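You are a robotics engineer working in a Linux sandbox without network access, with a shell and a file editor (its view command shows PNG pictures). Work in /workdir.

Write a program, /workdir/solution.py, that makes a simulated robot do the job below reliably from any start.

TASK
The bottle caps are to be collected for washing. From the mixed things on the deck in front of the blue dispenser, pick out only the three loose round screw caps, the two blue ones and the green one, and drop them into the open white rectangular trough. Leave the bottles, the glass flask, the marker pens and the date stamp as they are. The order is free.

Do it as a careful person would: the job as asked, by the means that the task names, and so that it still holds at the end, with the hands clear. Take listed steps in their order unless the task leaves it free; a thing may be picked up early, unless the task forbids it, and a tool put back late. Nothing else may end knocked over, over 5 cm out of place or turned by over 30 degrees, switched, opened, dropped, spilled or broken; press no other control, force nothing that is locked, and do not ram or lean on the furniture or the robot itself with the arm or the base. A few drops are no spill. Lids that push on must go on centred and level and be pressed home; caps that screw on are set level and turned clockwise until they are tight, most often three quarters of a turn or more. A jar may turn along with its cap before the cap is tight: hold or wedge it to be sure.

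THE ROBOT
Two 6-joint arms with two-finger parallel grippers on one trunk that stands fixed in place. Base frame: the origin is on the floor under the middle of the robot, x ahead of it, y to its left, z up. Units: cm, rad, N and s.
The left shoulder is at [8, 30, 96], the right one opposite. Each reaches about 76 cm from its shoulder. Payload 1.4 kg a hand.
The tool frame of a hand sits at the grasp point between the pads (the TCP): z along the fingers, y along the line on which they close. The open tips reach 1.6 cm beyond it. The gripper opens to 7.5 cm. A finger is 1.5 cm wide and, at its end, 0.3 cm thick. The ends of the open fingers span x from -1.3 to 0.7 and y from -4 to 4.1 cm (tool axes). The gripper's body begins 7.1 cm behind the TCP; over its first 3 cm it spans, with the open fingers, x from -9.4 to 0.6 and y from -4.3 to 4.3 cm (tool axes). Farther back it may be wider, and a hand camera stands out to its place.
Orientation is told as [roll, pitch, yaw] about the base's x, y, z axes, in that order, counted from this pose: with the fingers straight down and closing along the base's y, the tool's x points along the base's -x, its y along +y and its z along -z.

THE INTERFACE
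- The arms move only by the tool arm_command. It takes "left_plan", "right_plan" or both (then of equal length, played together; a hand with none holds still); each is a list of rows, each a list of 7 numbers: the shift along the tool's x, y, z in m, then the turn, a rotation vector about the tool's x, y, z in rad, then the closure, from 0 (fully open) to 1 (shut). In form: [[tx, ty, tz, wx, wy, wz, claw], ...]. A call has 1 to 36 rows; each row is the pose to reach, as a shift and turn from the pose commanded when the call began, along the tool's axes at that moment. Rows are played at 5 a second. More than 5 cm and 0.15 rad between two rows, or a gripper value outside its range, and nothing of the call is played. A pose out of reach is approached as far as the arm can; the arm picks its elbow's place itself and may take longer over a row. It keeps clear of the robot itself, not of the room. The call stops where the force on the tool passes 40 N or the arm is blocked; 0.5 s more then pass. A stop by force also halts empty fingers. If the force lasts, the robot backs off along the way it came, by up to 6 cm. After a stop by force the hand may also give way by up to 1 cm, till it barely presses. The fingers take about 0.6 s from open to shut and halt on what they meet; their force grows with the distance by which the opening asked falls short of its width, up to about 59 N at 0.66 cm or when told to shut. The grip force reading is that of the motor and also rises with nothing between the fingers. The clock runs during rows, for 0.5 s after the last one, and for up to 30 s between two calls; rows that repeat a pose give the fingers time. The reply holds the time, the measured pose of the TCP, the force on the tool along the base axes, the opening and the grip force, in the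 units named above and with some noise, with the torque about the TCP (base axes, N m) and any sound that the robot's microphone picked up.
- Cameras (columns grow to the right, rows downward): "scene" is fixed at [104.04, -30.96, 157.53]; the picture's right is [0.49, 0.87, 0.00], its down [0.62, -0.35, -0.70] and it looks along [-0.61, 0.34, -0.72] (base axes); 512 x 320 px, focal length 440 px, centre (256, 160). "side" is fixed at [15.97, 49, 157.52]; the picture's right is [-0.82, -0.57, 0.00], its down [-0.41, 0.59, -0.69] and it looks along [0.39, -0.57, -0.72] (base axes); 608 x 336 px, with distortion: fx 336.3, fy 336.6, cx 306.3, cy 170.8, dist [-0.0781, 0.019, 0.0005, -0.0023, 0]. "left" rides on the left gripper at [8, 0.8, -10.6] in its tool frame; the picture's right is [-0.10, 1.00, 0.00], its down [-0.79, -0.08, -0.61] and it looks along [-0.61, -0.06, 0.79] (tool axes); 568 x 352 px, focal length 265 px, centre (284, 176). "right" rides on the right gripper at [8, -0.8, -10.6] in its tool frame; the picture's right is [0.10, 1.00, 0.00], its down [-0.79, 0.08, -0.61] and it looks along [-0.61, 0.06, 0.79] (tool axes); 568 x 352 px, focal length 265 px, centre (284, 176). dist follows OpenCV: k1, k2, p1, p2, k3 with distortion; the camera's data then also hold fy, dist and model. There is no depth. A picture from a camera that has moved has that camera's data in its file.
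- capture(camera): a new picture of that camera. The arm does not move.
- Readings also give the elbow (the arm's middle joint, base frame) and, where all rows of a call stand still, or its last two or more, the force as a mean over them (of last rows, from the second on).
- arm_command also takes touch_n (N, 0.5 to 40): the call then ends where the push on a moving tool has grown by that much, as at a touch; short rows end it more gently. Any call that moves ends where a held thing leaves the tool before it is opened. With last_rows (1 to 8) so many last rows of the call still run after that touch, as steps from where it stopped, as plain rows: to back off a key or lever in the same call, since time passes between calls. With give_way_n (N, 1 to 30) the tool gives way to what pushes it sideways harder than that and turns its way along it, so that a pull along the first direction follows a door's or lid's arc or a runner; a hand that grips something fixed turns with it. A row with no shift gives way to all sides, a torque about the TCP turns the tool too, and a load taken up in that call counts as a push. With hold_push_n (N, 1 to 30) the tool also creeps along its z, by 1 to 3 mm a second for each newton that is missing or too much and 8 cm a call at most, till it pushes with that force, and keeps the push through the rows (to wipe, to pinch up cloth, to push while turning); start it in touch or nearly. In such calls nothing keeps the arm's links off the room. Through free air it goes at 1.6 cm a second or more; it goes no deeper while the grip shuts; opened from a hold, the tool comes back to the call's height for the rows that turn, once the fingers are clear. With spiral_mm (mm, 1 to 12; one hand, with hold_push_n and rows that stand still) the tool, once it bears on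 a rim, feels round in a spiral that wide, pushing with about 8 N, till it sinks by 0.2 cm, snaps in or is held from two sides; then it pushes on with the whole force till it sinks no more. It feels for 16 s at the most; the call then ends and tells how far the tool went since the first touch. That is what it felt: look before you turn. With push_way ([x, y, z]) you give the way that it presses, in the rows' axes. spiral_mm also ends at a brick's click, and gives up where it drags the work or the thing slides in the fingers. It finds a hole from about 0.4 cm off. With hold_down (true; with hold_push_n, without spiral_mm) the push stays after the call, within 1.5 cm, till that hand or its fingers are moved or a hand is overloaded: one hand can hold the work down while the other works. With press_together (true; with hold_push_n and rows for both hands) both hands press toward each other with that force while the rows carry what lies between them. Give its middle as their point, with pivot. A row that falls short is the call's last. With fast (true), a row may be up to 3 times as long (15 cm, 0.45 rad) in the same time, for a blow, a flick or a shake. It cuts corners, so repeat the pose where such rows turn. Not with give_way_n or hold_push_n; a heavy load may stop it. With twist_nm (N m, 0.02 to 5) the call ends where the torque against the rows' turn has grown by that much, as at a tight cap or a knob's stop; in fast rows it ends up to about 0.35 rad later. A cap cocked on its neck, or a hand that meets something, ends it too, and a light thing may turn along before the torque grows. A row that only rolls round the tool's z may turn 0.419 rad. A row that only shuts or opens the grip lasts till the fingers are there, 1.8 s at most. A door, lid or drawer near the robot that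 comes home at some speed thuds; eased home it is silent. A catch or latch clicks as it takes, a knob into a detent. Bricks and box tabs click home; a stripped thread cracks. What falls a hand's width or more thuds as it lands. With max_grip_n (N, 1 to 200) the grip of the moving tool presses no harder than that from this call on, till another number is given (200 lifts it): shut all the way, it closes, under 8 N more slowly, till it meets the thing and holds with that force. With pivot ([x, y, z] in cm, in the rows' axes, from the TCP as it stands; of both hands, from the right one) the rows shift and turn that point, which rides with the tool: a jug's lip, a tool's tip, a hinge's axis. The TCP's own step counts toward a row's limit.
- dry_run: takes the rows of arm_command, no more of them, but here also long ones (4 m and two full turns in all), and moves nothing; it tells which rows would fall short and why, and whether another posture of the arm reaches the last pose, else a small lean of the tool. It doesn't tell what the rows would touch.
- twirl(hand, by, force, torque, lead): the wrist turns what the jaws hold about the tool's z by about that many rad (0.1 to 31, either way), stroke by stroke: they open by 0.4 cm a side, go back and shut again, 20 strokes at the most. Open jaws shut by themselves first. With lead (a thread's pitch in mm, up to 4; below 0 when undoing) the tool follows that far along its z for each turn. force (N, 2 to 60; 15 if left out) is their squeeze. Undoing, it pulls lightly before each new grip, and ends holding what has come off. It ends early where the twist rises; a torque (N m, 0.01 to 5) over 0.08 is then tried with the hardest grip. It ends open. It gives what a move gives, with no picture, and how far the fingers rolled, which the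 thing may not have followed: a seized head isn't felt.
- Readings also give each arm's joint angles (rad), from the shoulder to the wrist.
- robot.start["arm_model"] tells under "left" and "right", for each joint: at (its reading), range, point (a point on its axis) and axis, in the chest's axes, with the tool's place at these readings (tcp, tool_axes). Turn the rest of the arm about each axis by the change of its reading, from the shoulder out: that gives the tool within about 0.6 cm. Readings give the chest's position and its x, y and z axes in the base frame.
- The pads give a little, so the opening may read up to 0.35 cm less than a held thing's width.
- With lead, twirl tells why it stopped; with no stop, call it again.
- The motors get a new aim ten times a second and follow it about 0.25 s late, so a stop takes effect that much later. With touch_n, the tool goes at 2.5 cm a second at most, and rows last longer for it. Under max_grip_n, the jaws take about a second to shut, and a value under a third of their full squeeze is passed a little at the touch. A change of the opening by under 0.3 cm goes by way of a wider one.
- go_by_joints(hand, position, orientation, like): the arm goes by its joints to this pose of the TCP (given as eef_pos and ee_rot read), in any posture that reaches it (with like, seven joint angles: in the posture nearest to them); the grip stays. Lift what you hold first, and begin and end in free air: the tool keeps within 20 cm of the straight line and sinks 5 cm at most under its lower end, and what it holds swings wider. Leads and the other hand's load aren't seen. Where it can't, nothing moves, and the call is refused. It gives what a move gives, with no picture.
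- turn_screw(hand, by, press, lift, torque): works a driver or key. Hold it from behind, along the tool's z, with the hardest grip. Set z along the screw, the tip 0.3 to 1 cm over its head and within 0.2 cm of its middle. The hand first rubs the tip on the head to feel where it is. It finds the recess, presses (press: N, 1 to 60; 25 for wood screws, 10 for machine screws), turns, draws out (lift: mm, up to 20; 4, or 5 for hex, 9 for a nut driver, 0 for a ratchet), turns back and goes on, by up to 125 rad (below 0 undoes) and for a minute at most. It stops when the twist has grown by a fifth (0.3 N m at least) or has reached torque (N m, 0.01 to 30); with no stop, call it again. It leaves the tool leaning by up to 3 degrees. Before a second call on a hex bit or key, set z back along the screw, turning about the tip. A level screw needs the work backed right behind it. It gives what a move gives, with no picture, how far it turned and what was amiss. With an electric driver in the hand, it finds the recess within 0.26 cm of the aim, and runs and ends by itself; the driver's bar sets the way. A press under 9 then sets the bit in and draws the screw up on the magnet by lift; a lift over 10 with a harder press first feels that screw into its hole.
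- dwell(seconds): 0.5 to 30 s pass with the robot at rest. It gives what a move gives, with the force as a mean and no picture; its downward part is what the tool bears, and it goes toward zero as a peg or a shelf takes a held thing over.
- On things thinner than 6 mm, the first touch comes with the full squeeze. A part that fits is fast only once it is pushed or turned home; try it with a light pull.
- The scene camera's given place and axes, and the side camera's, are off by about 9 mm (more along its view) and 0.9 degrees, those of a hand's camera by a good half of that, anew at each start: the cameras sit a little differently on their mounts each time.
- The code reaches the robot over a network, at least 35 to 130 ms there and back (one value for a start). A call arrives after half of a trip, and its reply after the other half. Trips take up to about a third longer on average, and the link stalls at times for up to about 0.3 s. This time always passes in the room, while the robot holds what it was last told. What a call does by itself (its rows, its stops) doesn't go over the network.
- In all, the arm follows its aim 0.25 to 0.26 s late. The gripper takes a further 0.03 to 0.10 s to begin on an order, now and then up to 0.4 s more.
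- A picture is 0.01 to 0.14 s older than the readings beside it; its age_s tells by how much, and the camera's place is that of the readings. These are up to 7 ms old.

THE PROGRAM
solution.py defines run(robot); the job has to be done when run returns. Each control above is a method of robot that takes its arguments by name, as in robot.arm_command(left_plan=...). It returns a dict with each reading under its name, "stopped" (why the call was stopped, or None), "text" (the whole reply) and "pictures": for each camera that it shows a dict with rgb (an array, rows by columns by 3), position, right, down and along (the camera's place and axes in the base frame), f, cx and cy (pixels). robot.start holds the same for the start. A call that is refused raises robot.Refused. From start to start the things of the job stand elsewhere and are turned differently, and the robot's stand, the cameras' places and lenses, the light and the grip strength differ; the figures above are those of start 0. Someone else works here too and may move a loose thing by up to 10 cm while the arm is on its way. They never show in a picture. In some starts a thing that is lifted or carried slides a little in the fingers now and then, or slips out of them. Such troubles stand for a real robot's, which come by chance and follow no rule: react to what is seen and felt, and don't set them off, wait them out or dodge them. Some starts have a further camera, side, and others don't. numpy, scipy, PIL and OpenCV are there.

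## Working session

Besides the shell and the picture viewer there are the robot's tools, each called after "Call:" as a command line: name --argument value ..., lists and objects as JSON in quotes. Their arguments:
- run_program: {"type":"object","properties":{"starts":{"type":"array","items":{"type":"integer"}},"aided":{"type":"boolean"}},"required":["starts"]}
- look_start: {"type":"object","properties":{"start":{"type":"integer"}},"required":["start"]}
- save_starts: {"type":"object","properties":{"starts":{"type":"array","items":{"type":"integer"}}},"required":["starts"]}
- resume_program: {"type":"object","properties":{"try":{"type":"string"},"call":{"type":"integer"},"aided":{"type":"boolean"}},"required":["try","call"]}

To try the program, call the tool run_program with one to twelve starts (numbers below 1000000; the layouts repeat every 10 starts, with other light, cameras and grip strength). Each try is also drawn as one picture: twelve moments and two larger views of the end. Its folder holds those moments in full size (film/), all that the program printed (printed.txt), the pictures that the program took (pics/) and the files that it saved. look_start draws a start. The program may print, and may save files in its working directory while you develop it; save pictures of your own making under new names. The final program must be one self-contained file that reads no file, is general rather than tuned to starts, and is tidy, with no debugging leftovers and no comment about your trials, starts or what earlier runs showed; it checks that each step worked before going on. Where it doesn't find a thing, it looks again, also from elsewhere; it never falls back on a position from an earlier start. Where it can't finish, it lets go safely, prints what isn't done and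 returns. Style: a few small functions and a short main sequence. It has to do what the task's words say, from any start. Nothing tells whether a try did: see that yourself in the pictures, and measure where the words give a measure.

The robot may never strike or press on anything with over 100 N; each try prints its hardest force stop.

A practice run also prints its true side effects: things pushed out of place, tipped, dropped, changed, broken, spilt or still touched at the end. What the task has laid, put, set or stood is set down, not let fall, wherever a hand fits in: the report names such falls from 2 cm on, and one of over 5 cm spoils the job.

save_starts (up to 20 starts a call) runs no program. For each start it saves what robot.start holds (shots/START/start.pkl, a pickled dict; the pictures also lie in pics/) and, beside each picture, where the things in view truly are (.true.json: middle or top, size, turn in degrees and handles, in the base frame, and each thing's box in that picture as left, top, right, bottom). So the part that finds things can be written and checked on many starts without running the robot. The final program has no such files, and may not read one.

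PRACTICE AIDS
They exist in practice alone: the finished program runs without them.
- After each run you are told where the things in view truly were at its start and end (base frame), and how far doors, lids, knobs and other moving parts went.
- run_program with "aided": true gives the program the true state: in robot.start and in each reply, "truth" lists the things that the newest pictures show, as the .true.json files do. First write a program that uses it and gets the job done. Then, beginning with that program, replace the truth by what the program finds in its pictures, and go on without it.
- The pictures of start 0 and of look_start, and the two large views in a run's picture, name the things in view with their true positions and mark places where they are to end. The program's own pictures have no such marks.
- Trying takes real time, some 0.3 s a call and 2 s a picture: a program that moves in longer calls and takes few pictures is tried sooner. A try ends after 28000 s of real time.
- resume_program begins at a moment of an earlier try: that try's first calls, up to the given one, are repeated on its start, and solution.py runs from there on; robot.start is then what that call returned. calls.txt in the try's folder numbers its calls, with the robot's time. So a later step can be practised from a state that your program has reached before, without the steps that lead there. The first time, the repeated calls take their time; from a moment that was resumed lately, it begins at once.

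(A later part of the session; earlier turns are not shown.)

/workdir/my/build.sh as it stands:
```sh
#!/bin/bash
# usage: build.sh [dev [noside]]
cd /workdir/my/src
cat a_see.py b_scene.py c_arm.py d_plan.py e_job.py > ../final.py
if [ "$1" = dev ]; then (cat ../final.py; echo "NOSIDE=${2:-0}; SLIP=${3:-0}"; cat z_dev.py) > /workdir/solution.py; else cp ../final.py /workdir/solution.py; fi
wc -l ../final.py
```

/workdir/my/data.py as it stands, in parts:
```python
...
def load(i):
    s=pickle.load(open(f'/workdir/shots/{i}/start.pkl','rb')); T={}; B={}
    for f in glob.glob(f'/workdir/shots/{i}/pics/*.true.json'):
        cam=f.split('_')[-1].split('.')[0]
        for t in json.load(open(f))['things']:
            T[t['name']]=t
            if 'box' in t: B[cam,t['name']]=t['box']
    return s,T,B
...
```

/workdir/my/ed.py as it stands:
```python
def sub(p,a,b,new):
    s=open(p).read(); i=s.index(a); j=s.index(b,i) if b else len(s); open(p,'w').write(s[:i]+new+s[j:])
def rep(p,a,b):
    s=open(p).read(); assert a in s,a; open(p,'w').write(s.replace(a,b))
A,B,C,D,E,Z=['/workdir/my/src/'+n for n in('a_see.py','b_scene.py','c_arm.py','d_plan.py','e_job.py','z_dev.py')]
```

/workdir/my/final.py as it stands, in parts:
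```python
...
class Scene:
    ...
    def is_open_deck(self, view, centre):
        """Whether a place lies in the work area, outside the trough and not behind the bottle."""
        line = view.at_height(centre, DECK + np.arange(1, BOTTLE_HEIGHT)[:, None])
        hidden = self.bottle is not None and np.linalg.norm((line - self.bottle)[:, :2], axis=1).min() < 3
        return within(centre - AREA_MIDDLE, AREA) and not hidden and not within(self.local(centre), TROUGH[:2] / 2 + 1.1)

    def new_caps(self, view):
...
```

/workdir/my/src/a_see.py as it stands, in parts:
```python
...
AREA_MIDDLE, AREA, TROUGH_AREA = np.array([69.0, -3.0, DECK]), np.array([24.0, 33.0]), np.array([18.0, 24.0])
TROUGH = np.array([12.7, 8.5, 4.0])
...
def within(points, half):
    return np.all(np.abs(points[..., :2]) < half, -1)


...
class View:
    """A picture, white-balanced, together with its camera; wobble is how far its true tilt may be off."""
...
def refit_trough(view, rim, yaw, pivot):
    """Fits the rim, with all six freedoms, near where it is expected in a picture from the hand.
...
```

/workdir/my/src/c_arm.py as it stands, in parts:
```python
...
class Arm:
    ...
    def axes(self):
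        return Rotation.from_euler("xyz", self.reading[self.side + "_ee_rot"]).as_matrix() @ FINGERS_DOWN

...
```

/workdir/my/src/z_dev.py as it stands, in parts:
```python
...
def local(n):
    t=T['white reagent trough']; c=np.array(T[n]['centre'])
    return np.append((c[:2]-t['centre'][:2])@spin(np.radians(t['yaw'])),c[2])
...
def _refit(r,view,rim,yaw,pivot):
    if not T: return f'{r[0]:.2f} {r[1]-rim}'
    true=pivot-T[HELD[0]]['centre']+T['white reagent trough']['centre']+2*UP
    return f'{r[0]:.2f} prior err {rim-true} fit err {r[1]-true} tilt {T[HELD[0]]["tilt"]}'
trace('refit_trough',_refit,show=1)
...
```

```bash
cd /workdir; grep -h "release\|TRUE\|inhand" runs/025_start105/dev.txt | cut -c1-330; echo; for d in runs/025_*; do grep -h " release " $d/dev.txt | sed "s/.*goal/${d#runs/025_start} /; s/miss.*lean/lean/; s/  */ /g" ; done | cut -c1-140
```

```text
         TRUE trough [68.4, 3.2, 88.0] 0.0 W[-5.4 12.8 87. ]/0 N[-11.4   2.8  87. ]/0 G[ -0.4 -16.2  86.8]/0
  59.8 release goal [-3.15  1.05] 91.5 r 64.8 miss [-0.11  0.04 -0.54] lean 46 w 4.47 true local [-4.   1.4 91. ] tilt 2 err [-0.83  0.41 -0.5 ]
  70.2 inhand [1.31,0.08,1.55]/0/4.47 [1.39,0.,,1.66]/1/4.47 [1.31,0.12,1.61]/0/4.47 [1.34,0.58,1.59]/1/4.47 [1.52,0.52,1.54]/0/4.47 [1.69,0.62,1.47]/1/4.47 [1.72,0.59,1.51]/1/4.47 [1.78,0.55,1.42]/1/4.47 [1.79,0.55,1.55]/2/4.47 [1.7,0.49,1.49]/2/4.47
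         TRUE trough [68.4, 3.2, 88.0] 0.0 W[ 1.7  0.7 87.4]/180 N[-11.4   2.8  87. ]/0 G[ -0.4 -16.2  86.8]/0
 107.4 release goal [-3.35  1.25] 92.0 r 64.7 miss [-0.08 -0.18  0.53] lean 46 w 4.02 true local [-4.1  1.2 92.4] tilt 0 err [-0.73  0.01  0.4 ]
 116.1 inhand [1.55,0.39,1.41]/0/4.02 [1.52,0.3,1.46]/2/4.02 [1.56,0.29,1.44]/1/4.02 [1.54,0.24,1.43]/0/4.02 [1.7,0.21,1.49]/0/4.02 [1.79,0.16,1.34]/0/4.02
         TRUE trough [68.4, 3.2, 88.0] 0.0 W[ 1.7  0.7 87.4]/180 N[ 0.3  1.2 89.4]/180 G[ -0.4 -16.2  86.8]/0
 163.6 release goal [-3.55 -1.45] 92.0 r 67.3 miss [-0.04 -0.14 -0.05] lean 50 w 3.69 true local [-3.7 -1.8 91.7] tilt 4 err [-0.18 -0.29 -0.3 ]
 174.7 inhand [0.42,-0.04,0.44]/0/3.69 [0.52,0.06,0.53]/2/3.69 [0.51,0.08,0.44]/1/3.69 [0.43,-0.01,0.52]/1/3.69 [0.45,-0.06,0.51]/3/3.69 [0.58,-0.,,0.66]/4/3.69
         TRUE trough [68.4, 3.2, 88.0] 0.0 W[ 1.7  0.7 87.4]/180 N[ 0.3  1.2 89.4]/180 G[-3.6 -1.7 87.2]/0

103 [-3.15 1.05] 91.5 r 70.8 lean 60 w 4.46 true local [ 3.23 -1.11 90.9 ] tilt 8 err [-0.1 0.08 -0.6 ]
103 [3.35 1.25] 92.0 r 75.1 lean 72 w 4.1 true local [-2.81 -1.16 92.2 ] tilt 26 err [-0.45 -0.3 0.2 ]
103 [-3.04 -0.97] 91.5 r 71.5 lean 60 w 3.69 true local [ 3.62 1.24 92.1 ] tilt 7 err [-0.41 -0.48 0.6 ]
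104 [12.91 15.49] 87.2 r 59.5 lean 46 w 4.5 true local [12.94 14.81 88.2 ] tilt 1 err [ 0.68 -0.07 1. ]
104 [-3.15 1.05] 92.0 r 66.6 lean 49 w 4.47 true local [-3. 1.04 92.4 ] tilt 3 err [0.03 0.15 0.4 ]
104 [3.35 1.25] 91.5 r 69.5 lean 56 w 4.06 true local [ 3.54 1.27 90.6 ] tilt 9 err [ 0.01 0.2 -0.9 ]
104 [ 0. -0.97] 90.0 r 69.8 lean 55 w 3.66 true local [-0.27 -0.85 89.7 ] tilt 8 err [-0.15 -0.25 -0.3 ]
105 [-3.15 1.05] 91.5 r 64.8 lean 46 w 4.47 true local [-4. 1.4 91. ] tilt 2 err [-0.83 0.41 -0.5 ]
105 [-3.35 1.25] 92.0 r 64.7 lean 46 w 4.02 true local [-4.1 1.2 92.4] tilt 0 err [-0.73 0.01 0.4 ]
105 [-3.55 -1.45] 92.0 r 67.3 lean 50 w 3.69 true local [-3.7 -1.8 91.7] tilt 4 err [-0.18 -0.29 -0.3 ]
106 [-9.29 12.69] 87.2 r 63.2 lean 46 w 4.54 true local [ 8.9 -12.56 87.9 ] tilt 1 err [0.3 0.27 0.7 ]
106 [-3.15 1.05] 91.5 r 69.6 lean 58 w 4.49 true local [ 3.46 -1.29 90.4 ] tilt 10 err [-0.35 -0.15 -1.1 ]
106 [2.39 0.42] 92.0 r 74.6 lean 72 w 4.07 true local [-2.61 -0.65 90.8 ] tilt 24 err [-0.1 0.31 -1.2 ]
106 [-3.04 -0.97] 91.5 r 71.8 lean 64 w 3.7 true local [ 2.68 1.14 90.3 ] tilt 9 err [ 0.33 0.23 -1.2 ]
107 [-7.85 19.73] 87.2 r 57.3 lean 46 w 4.47 true local [ 7.22 -19.29 88.3 ] tilt 1 err [ 0.76 -0.06 1.1 ]
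107 [-3.15 1.05] 91.5 r 69.0 lean 53 w 4.47 true local [ 3.37 -1.37 92. ] tilt 8 err [-0.35 0.17 0.5 ]
107 [2.87 1.25] 92.0 r 74.9 lean 71 w 4.06 true local [-2.28 -1.34 92.2 ] tilt 25 err [-0.56 -0.22 0.2 ]
107 [-1.01 -0.97] 91.5 r 71.5 lean 60 w 3.68 true local [ 1.89 0.87 91.9 ] tilt 10 err [-0.8 -0.36 0.4 ]
108 [3.15 1.05] 91.5 r 68.4 lean 53 w 4.5 true local [-3.74 -1.59 92.1 ] tilt 8 err [-0.67 0.43 0.6 ]
108 [-3.35 1.25] 91.5 r 66.1 lean 48 w 4.05 true local [ 3.4 -1.67 90.9 ] tilt 2 err [-0.4 -0.15 -0.6 ]
108 [-0.51 -0.97] 90.0 r 68.4 lean 52 w 3.68 true local [ 0.78 0.22 90.1 ] tilt 6 err [-0.66 -0.42 0.1 ]
109 [-3.15 -1.05] 92.0 r 64.9 lean 48 w 4.5 true local [-3.03 -1.09 92.7 ] tilt 1 err [0.08 0.07 0.7 ]
109 [3.35 1.25] 92.0 r 70.4 lean 58 w 4.06 true local [ 3.06 1.68 92.5 ] tilt 13 err [-0.43 0.15 0.5 ]
109 [ 1.01 -0.97] 91.5 r 68.6 lean 53 w 3.7 true local [ 0.36 -0.72 91.8 ] tilt 6 err [-0.69 -0.19 0.3 ]
110 [3.15 1.05] 91.5 r 68.8 lean 54 w 4.46 true local [-3.58 -1.51 91.1 ] tilt 8 err [-0.37 0.51 -0.4 ]
110 [-3.35 1.25] 91.5 r 63.3 lean 46 w 4.09 true local [ 3.6 -1.75 91.4 ] tilt 1 err [-0.53 -0.15 -0.1 ]
110 [-0.51 -1.45] 91.0 r 67.2 lean 49 w 3.68 true local [ 1.04 0.92 91.3 ] tilt 3 err [-0.63 -0.43 0.3 ]
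111 [-3.15 1.05] 91.5 r 70.5 lean 58 w 4.48 true local [ 3.36 -1.3 90.7 ] tilt 13 err [-0.28 0.17 -0.8 ]
111 [3.35 1.25] 91.5 r 71.0 lean 58 w 4.07 true local [-3.03 -0.91 91.2 ] tilt 13 err [-0.2 -0.42 -0.3 ]
111 [ 2.54 -0.97] 92.0 r 70.3 lean 58 w 3.68 true local [-2.44 1.21 92.2 ] tilt 12 err [-0.01 -0.26 0.2 ]
83 [-3.15 1.05] 92.0 r 71.0 lean 59 w 4.4 true local [ 3.09 -0.94 91.3 ] tilt 10 err [ 0.1 -0.02 -0.7 ]
83 [3.35 1.25] 92.0 r 75.1 lean 72 w 4.06 true local [-2.81 -1.16 92.4 ] tilt 26 err [-0.45 -0.3 0.4 ]
83 [ 0. -0.97] 91.5 r 74.6 lean 69 w 3.68 true local [ 0.45 1. 92.4 ] tilt 15 err [-0.39 -0.22 0.9 ]
```

```bash
cd /workdir; for r in 016 019 021 022 025; do echo $r; grep -h "refit_trough" runs/${r}_*/dev.txt | grep "fit err" | sed 's/.*refit_trough *//; s/prior err//; s/fit err//; s/tilt//' | tr -d '[]' | python3 -c "
import sys,numpy as np
np.set_printoptions(precision=2,suppress=True)
E=np.array([l.split() for l in sys.stdin],float); print(len(E),'prior',E[:,1:4].mean(0),E[:,1:4].std(0),'fit',np.median(E[:,4:7],0),E[:,4:7].std(0))"; grep -h " release " runs/${r}_*/dev.txt | grep -v " 87.2 r" | sed 's/.*err //' | tr -d '[]' | python3 -c "
import sys,numpy as np
E=np.array([l.split() for l in sys.stdin],float); print('  release',len(E),E.mean(0).round(2),E.std(0).round(2),np.abs(E).max(0))"; done
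```

```text
016
019
50 prior [-0.31  0.29 -0.34] [0.85 1.19 1.56] fit [-0.33 -0.11  0.03] [0.97 1.16 1.57]
  release 24 [-0.35 -0.15 -0.06] [0.28 0.22 0.62] [1.05 0.49 1.1 ]
021
30 prior [-0.03  0.17 -0.08] [0.3  0.39 0.25] fit [-0.18 -0.11 -0.02] [0.74 0.46 0.31]
  release 15 [-0.11 -0.05 -0.25] [0.19 0.22 0.6 ] [0.43 0.55 1.5 ]
022
54 prior [ 0.02  0.14 -0.04] [0.31 0.34 0.21] fit [-0.25 -0.08  0.01] [0.3  0.19 0.21]
  release 30 [-0.3  -0.01  0.17] [0.3  0.31 0.43] [0.8  0.65 0.9 ]
025
60 prior [-0.13  0.1  -0.11] [0.32 0.43 0.35] fit [-0.24 -0.08 -0.01] [0.48 0.22 0.35]
  release 30 [-0.34 -0.06 -0.08] [0.29 0.28 0.6 ] [0.83 0.51 1.2 ]Traceback (most recent call last):
  File "<string>", line 4, in <module>
    E=np.array([l.split() for l in sys.stdin],float); print(len(E),'prior',E[:,1:4].mean(0),E[:,1:4].std(0),'fit',np.median(E[:,4:7],0),E[:,4:7].std(0))
                                                                           ~^^^^^^^
IndexError: too many indices for array: array is 1-dimensional, but 2 were indexed
Traceback (most recent call last):
  File "<string>", line 3, in <module>
    E=np.array([l.split() for l in sys.stdin],float); print('  release',len(E),E.mean(0).round(2),E.std(0).round(2),np.abs(E).max(0))
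ValueError: could not convert string to float: 'release'
```

```bash
cd /workdir; grep -n CORNERS my/src/*.py | cut -c1-140; cat > my/t1.py <<'EOF'
import os; os.environ['OMP_NUM_THREADS']='1'
import sys,pickle,glob,re; sys.path.insert(0,'my')
import numpy as np, final as F
from multiprocessing import Pool
np.set_printoptions(precision=2,suppress=True)
CAM={'left':(np.array([8,0.8,-10.6]),np.array([[-0.10,1.0,0],[-0.79,-0.08,-0.61],[-0.61,-0.06,0.79]])),'right':(np.array([8,-0.8,-10.6]),np.array([[0.10,1.0,0],[-0.79,0.08,-0.61],[-0.61,0.06,0.79]]))}
def one(d):
    L=[l for l in pickle.load(open(d+'/log.pkl','rb')) if l['tag']=='sight_trough' and l['cam'] in CAM]
    errs=[np.array(re.search(r'fit err \[(.*?)\]',l)[1].split(),float) for l in open(d+'/dev.txt') if 'fit err' in l]
    out=[]
    if len(errs)!=len(L): return out
    for l,e in zip(L,errs):
        v=F.View(l['pic']); p,A=CAM[l['cam']]; R=v.axes.T@A; pivot=v.origin+R@(np.array([0.2,0,1.1])-p)
        T=l['truth']; t=T['white reagent trough']; held=[x for n,x in T.items() if 'cap' in n and 'marker' not in n and 'centre' in x and x['centre'][2]>91.5 and 'capped' not in n]
        if not held: continue
        rim=pivot-held[0]['centre']+t['centre']+2*F.UP; r=[]
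        for ins in (0.13,0.08,0.03):
            F.CORNERS=np.array([[1,1],[-1,1],[-1,-1],[1,-1]])*(F.TROUGH[:2]/2-ins); s,c=F.refit_trough(v,rim,np.radians(t['yaw']),pivot); r.append(np.r_[s,c])
        r=np.array(r); r[:,1:]+=e-r[0,1:]; out.append(r)
    return out
R=np.array(sum(Pool(2).map(one,sorted(glob.glob('runs/025*')+glob.glob('runs/022*'))),[]))
print(len(R)); print('median\n',np.median(R,0)); print('mad\n',np.median(np.abs(R-np.median(R,0)),0)); print('mean\n',R.mean(0))
EOF
time python3 my/t1.py
```

```text
my/src/a_see.py:23:CORNERS = np.array([[1, 1], [-1, 1], [-1, -1], [1, -1]]) * (TROUGH[:2] / 2 - 0.13)
my/src/a_see.py:252:    corners = at_level(CORNERS @ spin(yaw).T, 0)
114
median
 [[ 0.6  -0.24 -0.08  0.01]
 [ 0.59 -0.05 -0.05 -0.05]
 [ 0.59  0.11 -0.03 -0.12]]
mad
 [[0.07 0.17 0.14 0.13]
 [0.07 0.16 0.1  0.15]
 [0.07 0.19 0.08 0.15]]
mean
 [[ 0.61 -0.22 -0.06 -0.01]
 [ 0.61 -0.07 -0.05 -0.07]
 [ 0.61  0.07 -0.03 -0.11]]
real	3m1.576s
user	2m8.072s
sys	3m15.051s
```

```bash
cd /workdir/my; python3 - <<'EOF'
from ed import *
rep(A,'(TROUGH[:2] / 2 - 0.13)','(TROUGH[:2] / 2 - 0.06)')
rep(B,'''        return within(centre - AREA_MIDDLE, AREA) and not hidden and not within(self.local(centre), TROUGH[:2] / 2 + 1.1)
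''','''        in_trough = within(self.local(centre), TROUGH[:2] / 2 + 1.1)
        return within(centre - AREA_MIDDLE, AREA) and not hidden and not in_trough
''')
EOF
./build.sh dev 1 1
```

```text
895 ../final.py
```

Call:
run_program --starts '[3502,7773,12344,23455,777776,888887,999998,999999]' --aided true

```text
start 3502: the program ran to its end; ended at 297 s after 159 calls; force stops 0; side effects: none; picture: runs/027_start3502/film.png
truly, at the start (base frame, cm): wide blue screw cap middle [63.0, 11.0, 87.0], turned 0.0 degrees; white reagent trough middle [69.2, -4.2, 88.0], turned 108.0 degrees; narrow blue screw cap middle [57.0, 1.0, 87.0], turned 0.0 degrees; sterile water bottle cap middle [68.0, -18.0, 86.8], turned 0.0 degrees; blue marker pen middle [57.0, -34.8, 86.9], turned 10.0 degrees; blue marker cap middle [57.9, -39.9, 86.9], turned 10.0 degrees; blue bottle middle [63.6, 28.1, 94.6], turned -33.0 degrees; small blue-capped bottle middle [74.8, 39.6, 90.6], turned 53.0 degrees; black marker cap middle [75.2, -16.6, 86.9], turned 20.0 degrees; black marker pen middle [77.0, -21.5, 86.9], turned 20.0 degrees; tall glass flask middle [82.8, 27.7, 98.5], turned 0.0 degrees
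truly, at the end (base frame, cm): wide blue screw cap middle [68.2, -2.2, 87.4], turned -8.0 degrees; white reagent trough middle [69.2, -4.2, 88.0], turned 109.0 degrees; narrow blue screw cap middle [69.0, -7.6, 87.4], turned -9.0 degrees; sterile water bottle cap middle [71.8, -4.6, 88.3], turned -49.0 degrees; blue marker pen middle [57.0, -34.8, 86.9], turned 10.0 degrees; blue marker cap middle [57.9, -39.9, 86.9], turned 10.0 degrees; blue bottle middle [63.6, 28.1, 94.6], turned -33.0 degrees; small blue-capped bottle middle [74.8, 39.6, 90.6], turned 53.0 degrees; black marker cap middle [75.2, -16.6, 86.9], turned 20.0 degrees
truly, parts that move: dispenser plate carrier slides from 0 (shut) to 148 (open) mm: 0 at the start, 0 to 0 on the way, 0 at the end; blue pump cover turns from 0 (shut) to 95 (open) degrees: -0 at the start, -0 to -0 on the way, -0 at the end
Trying again: the left hand is empty
Trying again: the right hand is empty
All three caps lie in the trough.
RESULT ok W[ 2.22  0.29 87.4 ]/0 N[-3.15  1.3  87.4 ]/0 G[-1.22 -2.33 88.3 ]/90

start 7773: the program ran to its end; ended at 316 s after 176 calls; force stops 0; side effects: none; picture: runs/027_start7773/film.png
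truly, at the start (base frame, cm): wide blue screw cap middle [68.0, 16.0, 87.0], turned 0.0 degrees; white reagent trough middle [73.2, 0.6, 88.0], turned -156.0 degrees; narrow blue screw cap middle [62.0, 6.0, 87.0], turned 0.0 degrees; sterile water bottle cap middle [73.0, -13.0, 86.8], turned 0.0 degrees; blue marker pen middle [62.0, -29.8, 86.9], turned 10.0 degrees; blue marker cap middle [62.9, -34.9, 86.9], turned 10.0 degrees; blue bottle middle [71.1, 24.4, 94.6], turned 176.0 degrees; black marker pen middle [82.0, -16.5, 86.9], turned 20.0 degrees; black marker cap middle [80.2, -11.6, 86.9], turned 20.0 degrees
truly, at the end (base frame, cm): wide blue screw cap middle [71.1, -0.4, 87.4], turned -51.0 degrees; white reagent trough middle [73.2, 0.6, 88.0], turned -156.0 degrees; narrow blue screw cap middle [77.7, 1.7, 88.5], turned 114.0 degrees; sterile water bottle cap middle [70.4, -0.9, 89.2], turned 11.0 degrees; blue marker pen middle [62.0, -29.8, 86.9], turned 10.0 degrees; blue marker cap middle [62.9, -34.9, 86.9], turned 10.0 degrees; blue bottle middle [71.1, 24.4, 94.6], turned 176.0 degrees
truly, parts that move: dispenser plate carrier slides from 0 (shut) to 148 (open) mm: 0 at the start, 0 to 0 on the way, 0 at the end; blue pump cover turns from 0 (shut) to 95 (open) degrees: -0 at the start, -0 to -0 on the way, -0 at the end
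Trying again: the left hand is empty
Trying again: the left hand is empty
Trying again: the right hand is empty
All three caps lie in the trough.
RESULT ok W[ 2.33  0.06 87.4 ]/0 N[-4.56  0.83 88.5 ]/90 G[ 3.17  0.23 89.2 ]/0

start 12344: the program ran to its end; ended at 316 s after 182 calls; force stops 0; side effects: none; picture: runs/027_start12344/film.png
truly, at the start (base frame, cm): wide blue screw cap middle [68.0, 6.0, 87.0], turned 0.0 degrees; white reagent trough middle [71.8, -11.1, 88.0], turned 81.0 degrees; narrow blue screw cap middle [62.0, -4.0, 87.0], turned 0.0 degrees; sterile water bottle cap middle [73.0, -23.0, 86.8], turned 0.0 degrees; blue marker pen middle [62.0, -39.8, 86.9], turned 10.0 degrees; blue marker cap middle [62.9, -44.9, 86.9], turned 10.0 degrees; blue bottle middle [71.1, 18.4, 94.6], turned 94.0 degrees; black marker cap middle [80.2, -21.6, 86.9], turned 20.0 degrees; black marker pen middle [82.0, -26.5, 86.9], turned 20.0 degrees
truly, at the end (base frame, cm): wide blue screw cap middle [71.3, -12.7, 87.4], turned -22.0 degrees; white reagent trough middle [71.8, -11.1, 88.0], turned 81.0 degrees; narrow blue screw cap middle [71.7, -8.0, 87.4], turned -13.0 degrees; sterile water bottle cap middle [73.0, -9.6, 89.2], turned 11.0 degrees; blue marker pen middle [62.0, -39.8, 86.9], turned 10.0 degrees; blue marker cap middle [62.9, -44.9, 86.9], turned 10.0 degrees; blue bottle middle [71.1, 18.4, 94.6], turned 94.0 degrees
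truly, parts that move: dispenser plate carrier slides from 0 (shut) to 148 (open) mm: 0 at the start, 0 to 0 on the way, 0 at the end; blue pump cover turns from 0 (shut) to 95 (open) degrees: -0 at the start, -0 to -0 on the way, -0 at the end
Trying again: the left hand is empty
Trying again: the right hand is empty
Setting the wide blue cap down: the left hand can't get at the trough well
All three caps lie in the trough.
RESULT ok W[-1.66  0.24 87.4 ]/0 N[ 3.05  0.58 87.4 ]/0 G[ 1.67 -0.95 89.2 ]/0

start 23455: the program ran to its end; ended at 261 s after 147 calls; force stops 0; side effects: none; picture: runs/027_start23455/film.png
truly, at the start (base frame, cm): wide blue screw cap middle [63.0, 16.0, 87.0], turned 0.0 degrees; white reagent trough middle [68.4, 3.2, 88.0], turned 0.0 degrees; narrow blue screw cap middle [57.0, 6.0, 87.0], turned 0.0 degrees; sterile water bottle cap middle [68.0, -13.0, 86.8], turned 0.0 degrees; blue marker pen middle [57.0, -29.8, 86.9], turned 10.0 degrees; blue marker cap middle [57.9, -34.9, 86.9], turned 10.0 degrees; blue bottle middle [70.0, 25.1, 94.6], turned 36.0 degrees; small blue-capped bottle middle [72.8, 46.2, 90.6], turned -12.0 degrees; black marker pen middle [77.0, -16.5, 86.9], turned 20.0 degrees; black marker cap middle [75.2, -11.6, 86.9], turned 20.0 degrees; tall glass flask middle [82.8, 32.7, 98.5], turned 0.0 degrees; clear microplate middle [78.5, -45.0, 101.7], turned 0.0 degrees; black microplate middle [78.5, -45.0, 105.7], turned 0.0 degrees
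truly, at the end (base frame, cm): wide blue screw cap middle [64.8, 4.7, 87.4], turned -9.0 degrees; white reagent trough middle [68.4, 3.2, 88.0], turned 0.0 degrees; narrow blue screw cap middle [70.9, 4.1, 88.5], turned -115.0 degrees; sterile water bottle cap middle [66.9, 0.2, 88.3], turned 3.0 degrees; blue marker pen middle [57.0, -29.8, 86.9], turned 10.0 degrees; blue marker cap middle [57.9, -34.9, 86.9], turned 10.0 degrees; blue bottle middle [70.0, 25.1, 94.6], turned 36.0 degrees; small blue-capped bottle middle [72.8, 46.2, 90.6], turned -12.0 degrees
truly, parts that move: dispenser plate carrier slides from 0 (shut) to 148 (open) mm: 0 at the start, 0 to 0 on the way, 0 at the end; blue pump cover turns from 0 (shut) to 95 (open) degrees: -0 at the start, -0 to -0 on the way, -0 at the end
Trying again: the left hand is empty
Trying again: the left hand is empty
All three caps lie in the trough.
RESULT ok W[-3.6  1.5 87.4]/0 N[ 2.5  0.9 88.5]/90 G[-1.5 -3.  88.3]/90

start 777776: the program ran to its end; ended at 338 s after 183 calls; force stops 0; side effects: none; picture: runs/027_start777776/film.png
truly, at the start (base frame, cm): wide blue screw cap middle [68.0, 11.0, 87.0], turned 0.0 degrees; white reagent trough middle [73.2, -4.1, 88.0], turned -119.0 degrees; narrow blue screw cap middle [62.0, 1.0, 87.0], turned 0.0 degrees; sterile water bottle cap middle [73.0, -18.0, 86.8], turned 0.0 degrees; blue marker pen middle [62.0, -34.8, 86.9], turned 10.0 degrees; blue marker cap middle [62.9, -39.9, 86.9], turned 10.0 degrees; blue bottle middle [74.1, 28.7, 94.6], turned 82.0 degrees; black marker cap middle [80.2, -16.6, 86.9], turned 20.0 degrees; black marker pen middle [82.0, -21.5, 86.9], turned 20.0 degrees
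truly, at the end (base frame, cm): wide blue screw cap middle [72.4, -5.9, 87.4], turned -10.0 degrees; white reagent trough middle [73.2, -4.1, 88.0], turned -119.0 degrees; narrow blue screw cap middle [75.7, -1.3, 87.4], turned 158.0 degrees; sterile water bottle cap middle [71.7, -1.7, 88.3], turned 43.0 degrees; blue marker pen middle [62.0, -34.8, 86.9], turned 10.0 degrees; blue marker cap middle [62.9, -39.9, 86.9], turned 10.0 degrees; blue bottle middle [74.1, 28.7, 94.6], turned 82.0 degrees
truly, parts that move: dispenser plate carrier slides from 0 (shut) to 148 (open) mm: 0 at the start, 0 to 0 on the way, 0 at the end; blue pump cover turns from 0 (shut) to 95 (open) degrees: -0 at the start, -0 to -0 on the way, -0 at the end
Trying again: the left hand is empty
Trying again: the right hand is empty
Setting the wide blue cap down: the left hand can't get at the trough well
All three caps lie in the trough.
RESULT ok W[ 1.96  0.17 87.4 ]/0 N[-3.66  0.83 87.4 ]/180 G[-1.37 -2.48 88.3 ]/90

start 888887: the program ran to its end; ended at 360 s after 199 calls; force stops 0; side effects: none; picture: runs/027_start888887/film.png
truly, at the start (base frame, cm): wide blue screw cap middle [68.0, 6.0, 87.0], turned 0.0 degrees; white reagent trough middle [74.0, -6.8, 88.0], turned -150.0 degrees; narrow blue screw cap middle [62.0, -4.0, 87.0], turned 0.0 degrees; sterile water bottle cap middle [73.0, -23.0, 86.8], turned 0.0 degrees; blue marker pen middle [62.0, -39.8, 86.9], turned 10.0 degrees; blue marker cap middle [62.9, -44.9, 86.9], turned 10.0 degrees; blue bottle middle [75.2, 23.6, 94.6], turned 155.0 degrees; small blue-capped bottle middle [80.9, 34.6, 90.6], turned 127.0 degrees; black marker cap middle [80.2, -21.6, 86.9], turned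 20.0 degrees; black marker pen middle [82.0, -26.5, 86.9], turned 20.0 degrees
truly, at the end (base frame, cm): wide blue screw cap middle [71.7, -7.1, 87.4], turned -14.0 degrees; white reagent trough middle [74.0, -6.8, 88.0], turned -150.0 degrees; narrow blue screw cap middle [76.3, -4.6, 87.4], turned -5.0 degrees; sterile water bottle cap middle [75.2, -9.2, 88.3], turned 16.0 degrees; blue marker pen middle [62.0, -39.8, 86.9], turned 10.0 degrees; blue marker cap middle [62.9, -44.9, 86.9], turned 10.0 degrees; blue bottle middle [75.2, 23.6, 94.6], turned 155.0 degrees
truly, parts that move: dispenser plate carrier slides from 0 (shut) to 148 (open) mm: 0 at the start, 0 to 0 on the way, 0 at the end; blue pump cover turns from 0 (shut) to 95 (open) degrees: -0 at the start, -0 to -0 on the way, -0 at the end
Setting the wide blue cap down: the left hand can't get at the trough well
Trying again: the left hand is empty
Trying again: the right hand is empty
Setting the wide blue cap down: the left hand can't get at the trough well
Trying again: the right hand is empty
All three caps lie in the trough.
RESULT ok W[ 2.14 -0.89 87.4 ]/0 N[-3.09 -0.76 87.4 ]/0 G[ 0.16  2.68 88.3 ]/90

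start 999998: the program ran to its end; ended at 363 s after 197 calls; force stops 0; side effects: trough was pushed out of place; picture: runs/027_start999998/film.png
truly, at the start (base frame, cm): wide blue screw cap middle [63.0, 11.0, 87.0], turned 0.0 degrees; white reagent trough middle [68.3, -4.3, 88.0], turned -75.0 degrees; narrow blue screw cap middle [57.0, 1.0, 87.0], turned 0.0 degrees; sterile water bottle cap middle [68.0, -18.0, 86.8], turned 0.0 degrees; blue marker pen middle [57.0, -34.8, 86.9], turned 10.0 degrees; blue marker cap middle [57.9, -39.9, 86.9], turned 10.0 degrees; blue bottle middle [70.4, 22.4, 94.6], turned 89.0 degrees; black marker cap middle [75.2, -16.6, 86.9], turned 20.0 degrees; black marker pen middle [77.0, -21.5, 86.9], turned 20.0 degrees; tall glass flask middle [82.8, 27.7, 98.5], turned 0.0 degrees
truly, at the end (base frame, cm): wide blue screw cap middle [48.3, -8.4, 87.4], turned 4.0 degrees; white reagent trough middle [50.1, -10.9, 88.0], turned -66.0 degrees; narrow blue screw cap middle [49.9, -14.7, 87.4], turned -2.0 degrees; sterile water bottle cap middle [51.7, -11.5, 88.2], turned 17.0 degrees; blue marker pen middle [57.0, -34.8, 86.9], turned 10.0 degrees; blue marker cap middle [57.9, -39.9, 86.9], turned 10.0 degrees; blue bottle middle [70.4, 22.4, 94.6], turned 89.0 degrees; black marker cap middle [75.2, -16.6, 86.9], turned 20.0 degrees
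truly, parts that move: dispenser plate carrier slides from 0 (shut) to 148 (open) mm: 0 at the start, 0 to 0 on the way, 0 at the end; blue pump cover turns from 0 (shut) to 95 (open) degrees: -0 at the start, -0 to -0 on the way, -0 at the end
Trying again: the left hand is empty
Trying again: the wide blue cap was not gripped across its middle
Trying again: the wide blue cap was not gripped across its middle
Trying again: the right hand is empty
Not done. Not seen in the trough: green cap
RESULT ok W[-3.02 -0.63 87.4 ]/0 N[ 3.39 -1.73 87.4 ]/0 G[ 1.2   1.22 88.2 ]/37

start 999999: the program ran to its end; ended at 233 s after 130 calls; force stops 0; side effects: none; picture: runs/027_start999999/film.png
truly, at the start (base frame, cm): wide blue screw cap middle [63.0, 6.0, 87.0], turned 0.0 degrees; white reagent trough middle [68.7, -6.0, 88.0], turned 34.0 degrees; narrow blue screw cap middle [57.0, -4.0, 87.0], turned 0.0 degrees; sterile water bottle cap middle [68.0, -23.0, 86.8], turned 0.0 degrees; blue marker pen middle [57.0, -39.8, 86.9], turned 10.0 degrees; blue marker cap middle [57.9, -44.9, 86.9], turned 10.0 degrees; blue bottle middle [64.4, 17.1, 94.6], turned 123.0 degrees; black marker cap middle [75.2, -21.6, 86.9], turned 20.0 degrees; black marker pen middle [77.0, -26.5, 86.9], turned 20.0 degrees; small blue-capped bottle middle [78.1, 36.8, 90.6], turned -101.0 degrees; tall glass flask middle [82.8, 22.7, 98.5], turned 0.0 degrees; date stamp middle [81.0, -14.0, 90.2], turned 0.0 degrees
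truly, at the end (base frame, cm): wide blue screw cap middle [66.7, -9.4, 87.4], turned -5.0 degrees; white reagent trough middle [68.7, -6.0, 88.0], turned 34.0 degrees; narrow blue screw cap middle [70.8, -3.6, 87.4], turned 11.0 degrees; sterile water bottle cap middle [66.8, -4.4, 88.3], turned 19.0 degrees; blue marker pen middle [57.0, -39.8, 86.9], turned 10.0 degrees; blue marker cap middle [57.9, -44.9, 86.9], turned 10.0 degrees; blue bottle middle [64.4, 17.1, 94.6], turned 123.0 degrees; black marker cap middle [75.2, -21.6, 86.9], turned 20.0 degrees; black marker pen middle [77.0, -26.5, 86.9], turned 20.0 degrees
truly, parts that move: dispenser plate carrier slides from 0 (shut) to 148 (open) mm: 0 at the start, 0 to 0 on the way, 0 at the end; blue pump cover turns from 0 (shut) to 95 (open) degrees: -0 at the start, -0 to -0 on the way, -0 at the end
Trying again: the right hand is empty
All three caps lie in the trough.
RESULT ok W[-3.56 -1.7  87.4 ]/0 N[ 3.08  0.82 87.4 ]/0 G[-0.68  2.39 88.3 ]/90
```

```bash
cd /workdir; grep -v "inhand\|calibrate" runs/027_start999998/dev.txt | sed 's/offs.*areas/areas/; s/array//g; s/mount.*//; s/| caps.*grasp/grasp/; s/  */ /g' | cut -c1-200 | head -62
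```

```text
 10.6 survey areas [0. 0.] bottle [71.17 22.14 94.65] sight [('blue', ([56.94, 1.06]), 2.03), ('blue', ([63.28, 10.95]), 2.22), ('green', ([ 67.48, -18.27]), 1.72)]
 TRUE trough [68.3, -4.3, 88.0] -75.0 W[-16.15 -1.16 87. ]/0 N[-8.04 -9.54 87. ]/0 G[13.16 -3.84 86.8 ]/0
 10.6 choose (wide blue cap@[63.28 10.95 87. ], left) grasp (0.52, 2.18, 0.00, 0.80) drops (2.81, 2.59)
 28.1 sight_cap err [ 0.87 -0.85 0.65] tipmiss [10.16 -4.09 -6.32] lean 46 swing 0 
 33.2 sight_cap err [ 0.45 -0.69 0.53] tipmiss [ 4.26 -1.62 -4.95] lean 46 swing -0 
 36.1 sight_cap err [ 0.53 -0.58 0.47] tipmiss [ 2.22 -0.8 -2.64] lean 46 swing 0 
 38.5 sight_cap err [ 0.44 -0.37 0.45] tipmiss [ 0.14 0.04 -0.31] lean 46 swing 0 
 45.5 pick_up ([0.28 0. 1.41], 0.80) w 4.49 shift [ 0.16 -0.32 0.45]
 45.5 SLIP W sight_trough 4 13
 49.3 refit_trough 0.67 prior err [-2.88 6.57 -7.51] fit err [-2.56 6.27 -7.46] tilt 0
 53.2 sight_trough SETBACK the left hand is empty
 62.8 survey areas [0. 0.] bottle [71.17 22.13 94.65] sight [('blue', ([56.94, 1.07]), 2.05), ('blue', ([58.46, 8.2 ]), 2.22), ('green', ([ 67.47, -18.25]), 1.71)]
 TRUE trough [68.3, -4.3, 88.0] -75.0 W[-14.57 -6.45 87. ]/0 N[-8.04 -9.54 87. ]/0 G[13.16 -3.84 86.8 ]/0
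 62.8 choose (wide blue cap@[58.46 8.2 87. ], right) grasp (0.71, 1.29, 0.00, 0.70) drops (2.92, 2.59)
 79.0 sight_cap err [ 0.28 -5.04 0.25] tipmiss [ 8.06 1.17 -6.54] lean 40 swing 0 
 83.3 sight_cap err [-0.05 -5.33 0.61] tipmiss [ 3.75 2.78 -4.8 ] lean 46 swing 6 
 85.7 sight_cap err [-0.37 -5.39 0.69] tipmiss [ 1.37 1.31 -2.58] lean 46 swing 6 
 88.2 sight_cap err [-0.62 -5.51 0.82] tipmiss [-0.15 0.11 -0.26] lean 46 swing 6 
 91.0 pick_up SETBACK the wide blue cap was not gripped across its middle
 102.3 survey areas [0. 0.] bottle [71.16 22.14 94.65] sight [('blue', ([56.94, 1.07]), 2.05), ('blue', ([58.45, 8.2 ]), 2.22), ('green', ([ 67.49, -18.26]), 1.7)]
 TRUE trough [68.3, -4.3, 88.0] -75.0 W[-14.57 -6.45 87. ]/0 N[-8.04 -9.54 87. ]/0 G[13.16 -3.84 86.8 ]/0
 102.3 choose (wide blue cap@[58.45 8.2 87. ], right) grasp (0.77, 1.20, 0.10, 0.80) drops (3.49, 2.52)
 112.6 sight_cap err [ 0.64 -4.81 0.72] tipmiss [ 9.44 7.11 -6.8 ] lean 46 swing 6 
 117.1 sight_cap err [-0.2 -5. 0.6] tipmiss [ 2.99 2.96 -5.07] lean 46 swing 6 
 119.7 sight_cap err [-0.41 -5.26 0.69] tipmiss [ 1.49 1.23 -2.53] lean 46 swing 6 
 122.1 sight_cap err [-0.68 -5.49 0.82] tipmiss [-0.26 -0.09 -0.37] lean 46 swing 6 
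 123.9 sight_cap err [-0.65 -5.47 0.82] tipmiss [-0.28 -0.17 -0.44] lean 46 swing 6 
 125.7 sight_cap err [-0.61 -5.47 0.85] tipmiss [-0.2 -0.12 -0.19] lean 46 swing 6 
 128.7 pick_up SETBACK the wide blue cap was not gripped across its middle
 140.1 survey areas [0. 0.] bottle [71.17 22.14 94.65] sight [('blue', ([56.85, 1.2 ]), 2.02), ('blue', ([58.46, 8.2 ]), 2.22), ('green', ([ 67.47, -18.25]), 1.71)]
 TRUE trough [68.3, -4.3, 88.0] -75.0 W[-14.57 -6.45 87. ]/0 N[-8.17 -9.61 87. ]/0 G[13.16 -3.84 86.8 ]/0
 140.1 choose (wide blue cap@[58.46 8.2 87. ], left) grasp (0.49, 1.33, 0.00, 0.80) drops (3.49, 2.52)
 150.4 sight_cap err [ 0.78 -1.11 0.25] tipmiss [10.28 -0.33 -7.83] lean 46 swing 0 
 155.0 sight_cap err [ 0.67 -0.57 0.44] tipmiss [ 4.89 -1.49 -4.36] lean 46 swing -0 
 157.6 sight_cap err [ 0.49 -0.41 0.44] tipmiss [ 2.02 -0.52 -2.55] lean 46 swing 0 
 160.0 sight_cap err [ 0.44 -0.25 0.44] tipmiss [ 0.37 0.15 -0.21] lean 46 swing -0 
 167.2 pick_up ([0.1 0. 1.46], 0.80) w 4.46 shift [ 0.29 -0.35 0.44]
 170.6 refit_trough 0.58 prior err [-0.34 0.03 -0.18] fit err [-0.23 -0.17 -0.13] tilt 0
 174.1 refit_trough 0.69 prior err [-0.5 0.06 -0.37] fit err [-0.32 -0.05 -0.13] tilt 5
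 180.0 release goal [3.15 1.05] 91.5 r 68.8 miss [ 0.02 0.13 -0. ] lean 53 w 4.46 true local [-3.47 -1.35 91. ] tilt 7 err [-0.47 0.17 -0.5 ]
 191.5 survey areas [16.25 0. ] bottle [71.16 22.15 94.65] sight [('blue', ([56.85, 1.2 ]), 2.02), ('green', ([ 67.47, -18.27]), 1.72)]
 TRUE trough [68.3, -4.3, 88.0] -75.0 W[-3.05 -0.94 87.4 ]/0 N[-8.17 -9.61 87. ]/0 G[13.16 -3.84 86.8 ]/0
 191.5 choose (narrow blue cap@[56.85 1.2 87. ], right) grasp (0.52, 2.14, 0.00, 0.80) drops (4.57, 2.27)
 200.9 sight_cap err [0.27 1.28 1.5 ] tipmiss [ 8.49 6.94 -6.63] lean 46 swing -0 
 205.2 sight_cap err [0.15 1.28 1.23] tipmiss [ 4.09 2.83 -5.23] lean 46 swing 0 
 207.8 sight_cap err [0.03 1.09 1.14] tipmiss [ 1.62 1.03 -2.79] lean 46 swing 0 
 210.2 sight_cap err [0.05 0.9 1. ] tipmiss [ 0.18 0.02 -0.49] lean 46 swing 0 
 212.0 sight_cap err [0.02 0.85 1.04] tipmiss [ 0.09 -0.04 -0.09] lean 46 swing 0 
 219.0 pick_up ([ 0.17 -0. 1.21], 0.80) w 4.06 shift [0.07 0.74 1.04]
 222.5 refit_trough 0.55 prior err [-0.68 0.06 -0.14] fit err [ 0.16 -0.3 -0.52] tilt 0
 225.2 refit_trough 0.59 prior err [-0.75 0.12 -0.13] fit err [ 0.04 -0.15 -0.32] tilt 1
 233.9 release goal [-3.35 1.25] 92.0 r 66.4 miss [-0. -0.02 -0.35] lean 50 w 4.06 true local [ 3.4 -1.67 90.9 ] tilt 2 err [-0.34 -0.15 -1.1 ]
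 243.2 survey areas [31.75 0. ] bottle [71.15 22.15 94.65] sight [('green', ([ 67.48, -18.26]), 1.71)]
 TRUE trough [68.2, -4.4, 88.0] -76.0 W[-3.13 -0.97 87.4 ]/0 N[ 3.42 -1.57 87.4 ]/0 G[13.15 -3.48 86.8 ]/0
 243.2 choose (green cap@[ 67.48 -18.26 86.85], right) grasp (0.55, 2.14, 0.00, 0.80) drops (7.22, 3.86)
 251.8 sight_cap err [1.22 0.73 1.2 ] tipmiss [11.06 2.55 -6.52] lean 46 swing 0 
 255.8 sight_cap err [0.84 0.62 1.06] tipmiss [ 4.65 1.02 -5.1 ] lean 46 swing 0 
 258.4 sight_cap err [0.68 0.55 0.96] tipmiss [ 1.69 0.4 -2.96] lean 46 swing -0 
 260.8 sight_cap err [0.48 0.42 0.96] tipmiss [-0.27 -0.1 -0.68] lean 46 swing 0 
 262.5 sight_cap err [0.5 0.38 0.98] tipmiss [-0.11 -0.08 -0.08] lean 46 swing -0 
 269.5 pick_up ([ 0.4 -0. 1.19], 0.80) w 3.65 shift [1.01 0.64 0.93]
 269.5 SLIP G sight_trough 1 12
```

```bash
cd /workdir; grep -v "inhand\|calibrate" runs/027_start999998/dev.txt | sed 's/offs.*areas/areas/; s/array//g; s/mount.*//; s/| caps.*grasp/grasp/; s/  */ /g' | cut -c1-200 | tail -n +63; awk '$1>268' runs/027_start999998/play.txt | sed 's/rot.*w / w /; s/ q .*//; s/  */ /g' | cut -c1-170 | head -24
```

```text
 272.9 sight_trough SETBACK the right hand is empty
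 282.1 survey areas [31.75 0. ] bottle [71.16 22.14 94.65] sight [('green', ([ 62.7 , -18.85]), 1.72)]
 TRUE trough [68.2, -4.4, 88.0] -76.0 W[-3.13 -0.97 87.4 ]/0 N[ 3.42 -1.57 87.4 ]/0 G[12.69 -8.21 86.8 ]/0
 282.1 choose (green cap@[ 62.7 -18.85 86.85], right) grasp (0.50, 2.14, 0.00, 0.80) drops (7.35, 3.93)
 290.8 sight_cap err [1.04 0.67 1.19] tipmiss [10.39 2.33 -6.75] lean 46 swing -0 
 294.9 sight_cap err [0.81 0.61 1. ] tipmiss [ 4.67 1.08 -5.09] lean 46 swing 0 
 297.5 sight_cap err [0.61 0.49 0.93] tipmiss [ 2.05 0.48 -2.57] lean 46 swing 0 
 299.9 sight_cap err [0.48 0.45 0.87] tipmiss [ 0.16 0.05 -0.3 ] lean 46 swing 0 
 306.9 pick_up ([0.36 0. 1.55], 0.80) w 3.63 shift [1.08 0.6 0.82]
 310.2 refit_trough 0.60 prior err [ 0.34 -0.49 -0.02] fit err [-0.06 -0.24 -0.07] tilt 3
 314.0 refit_trough 0.66 prior err [ 0.24 -0.38 -0.19] fit err [-0.19 -0. -0. ] tilt 3
 325.8 MOVED narrow blue screw cap [67.5, -8.1, 87.4] [67.8, -7.9, 87.4] -12.0 -12.0 2
 329.1 MOVED narrow blue screw cap [67.7, -7.9, 87.4] [67.3, -8.1, 87.4] -12.0 -12.0 0
 329.1 release goal [-1.01 -1.45] 89.0 r 69.2 miss [0.09 0.04 0.64] lean 50 w 3.63 true local [ 1.19 0.63 89.2 ] tilt 2 err [-0.74 -0.34 0.2 ]
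 336.0 MOVED wide blue screw cap [66.7, -1.6, 87.4] [58.7, -4.2, 87.4] -5.0 3.0 0
 336.0 MOVED white reagent trough [68.3, -4.3, 88.0] [60.5, -6.8, 88.0] -76.0 -67.0 0
 336.0 MOVED narrow blue screw cap [67.3, -8.0, 87.4] [60.3, -10.5, 87.4] -12.0 -3.0 0
 340.2 MOVED wide blue screw cap [58.7, -4.2, 87.4] [48.3, -8.4, 87.4] 3.0 4.0 0
 340.2 MOVED white reagent trough [60.5, -6.8, 88.0] [50.1, -10.9, 88.0] -67.0 -66.0 0
 340.2 MOVED narrow blue screw cap [60.3, -10.5, 87.4] [49.9, -14.7, 87.4] -3.0 -2.0 0
 341.3 survey areas [] bottle [71.16 22.15 94.65] sight []
 TRUE trough [50.1, -10.9, 88.0] -66.0 W[-3.02 -0.63 87.4 ]/0 N[ 3.39 -1.73 87.4 ]/0 G[ 1.2 1.22 88.2 ]/37
 350.8 look_out 
 362.7 look_out 
 269.5 pick_up r rows 7 dt 2.6 cmd [-4.41 -0.87 4.95] moved [-3.9 -0.76 5.95] lag [-0.25 -0.04 0.64] w 3.65 F [5.7, 0.6, -0.1]
 272.9 sight_trough r rows 9 dt 3.4 cmd [-2.45 10.02 0. ] moved [-2.68 9.69 0.8 ] lag [-0.02 0.29 -0.16] w 0.01 F [0.2, -0.5, 0.2]
 274.6 r rows 1 dt 1.7 cmd [0. 0. 0.] moved [-0.02 0.06 -0.03] lag [ 0. 0.23 -0.13] w 4.69 F [-2.9, -0.9, -0.7]
 277.4 r rows 8 dt 2.8 cmd [-11.18 -4.37 0. ] moved [-11.21 -4.22 -0.74] lag [0.04 0.08 0.61] w 4.69 F [3.6, 1.1, -0.3]
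 281.1 r rows 12 dt 3.7 cmd [-15.45 -6.04 -1.34] moved [-15.22 -5.79 -0.91] lag [-0.2 -0.16 0.18] w 4.69 F [2.5, 1.2, 1.0]
 285.1 approach r rows 1 dt 3.0 cmd [0. 0. 0.] moved [-0.01 0.03 -0.01] lag [-0.31 -0.05 0.07] w 5.59 F [3.9, -0.7, 0.6]
 288.0 approach r rows 8 dt 2.9 cmd [10.23 7.61 1.8 ] moved [9.68 7.37 1.9 ] lag [ 0.24 0.19 -0.03] w 5.59 F [-4.0, -1.1, -1.8]
 290.8 approach r rows 8 dt 2.8 cmd [10. 2.04 -0.42] moved [10.27 2.08 -0.06] lag [-0.03 0.15 -0.39] w 5.59 F [-1.3, -0.8, 2.0]
 294.9 pick_up r rows 9 dt 4.1 cmd [ 5.53 1.18 -1.86] moved [ 5.47 1.19 -1.85] lag [ 0.03 0.14 -0.39] w 5.59 F [-4.6, -1.6, -1.5]
 297.5 pick_up r rows 6 dt 2.6 cmd [ 2.7 0.54 -2.39] moved [ 2.44 0.49 -2.59] lag [ 0.3 0.19 -0.19] w 5.59 F [-6.1, -1.5, 0.1]
 299.9 pick_up r rows 5 dt 2.4 cmd [ 1.76 0.28 -2.38] moved [ 1.77 0.38 -2.32] lag [ 0.28 0.09 -0.25] w 5.59 F [-6.8, -1.5, 1.0]
 302.3 pick_up r rows 1 dt 2.4 cmd [0. 0. 0.] moved [0.12 0.02 0.04] lag [ 0.16 0.07 -0.29] w 3.69 F [-2.8, -0.8, 0.5]
 304.3 pick_up r rows 4 dt 2.0 cmd [-0.78 -0.18 2.75] moved [-0.81 -0.15 1.31] lag [0.2 0.05 1.15] w 3.63 F [-1.5, -0.2, -1.7]
 306.9 pick_up r rows 7 dt 2.6 cmd [-4.41 -0.9 4.95] moved [-3.81 -0.82 5.68] lag [-0.4 -0.03 0.42] w 3.63 F [5.0, 0.3, -0.1]
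 310.2 sight_trough r rows 10 dt 3.3 cmd [ 2.34 10.6 0. ] moved [ 1.91 10.55 0.83] lag [ 0.02 0.02 -0.41] w 3.63 F [-6.3, -2.3, -1.8]
 314.0 sight_trough r rows 5 dt 3.8 cmd [3.73 1.45 0. ] moved [ 3.71 1.39 -0.03] lag [ 0.04 0.08 -0.38] w 3.63 F [-9.0, -3.3, -3.2]
 321.6 r rows 10 dt 7.6 cmd [ 5.26 2.45 -2.45] moved [ 5.24 2.4 -3.18] lag [0.06 0.13 0.34] w 3.63 F [-1.4, -0.2, -0.4]
 324.0 r rows 6 dt 2.4 cmd [ 0.04 0.02 -2.96] moved [ 0.23 0.11 -1.37] lag [-0.13 0.04 -1.25] w 3.63 F [-12.0, -4.5, -0.7]
 325.8 r rows 3 dt 1.8 cmd [-0.08 0.02 -0.75] moved [ 0.33 0.27 -0.5 ] lag [-0.54 -0.21 -1.5 ] w 3.63 F [-3.0, -1.2, 0.5]
 327.5 r rows 2 dt 1.7 cmd [-0.28 -0.14 -0.45] moved [-0.19 -0.02 -0.01] lag [-0.63 -0.33 -1.95] w 3.63 F [5.5, 2.3, 2.1]
 329.1 r rows 2 dt 1.6 cmd [-0.16 -0.13 -0.45] moved [-0.19 -0.18 -0.11] lag [-0.61 -0.28 -2.28] w 3.63 F [-12.4, -4.8, 0.0]
 331.4 r rows 1 dt 2.3 cmd [0. 0. 0.] moved [0.21 0.09 0.16] lag [-0.82 -0.37 -2.44] w 4.65 F [-4.6, -1.8, -1.0]
 333.2 r rows 3 dt 1.8 cmd [-0.46 -0.18 3.17] moved [-1.3 -0.59 -0.33] lag [0.84 0.41 3.5 ] w 4.65 F [12.7, 5.3, 0.9]
 336.0 r rows 8 dt 2.8 cmd [-11.16 -4.42 0. ] moved [-10.8 -4.25 0.6 ] lag [0.48 0.24 2.9 ] w 4.65 F [6.5, 2.0, -0.1]
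```

```bash
cd /workdir; grep -n "" runs/027_start999998/calls.txt | awk -F'[ :]+' '1' | grep -E "^1(7[5-9]|8[0-6]):" | cut -c1-200; cat > solution.py <<'EOF'
def run(robot):
    print(robot.start["text"])
    for rows in ([[0,0,0,0,0,0,0.38]]*4,):
        r = robot.arm_command(right_plan=rows); print(r["text"])
EOF
```

```text
175:175 314.0 s arm_command
176:176 314.1 s capture
177:177 317.8 s capture
178:178 321.6 s arm_command
179:179 324.0 s arm_command
180:180 325.8 s arm_command
181:181 327.5 s arm_command
182:182 329.1 s arm_command
183:183 329.2 s capture
184:184 331.4 s arm_command
185:185 333.2 s arm_command
186:186 336.0 s arm_command
```

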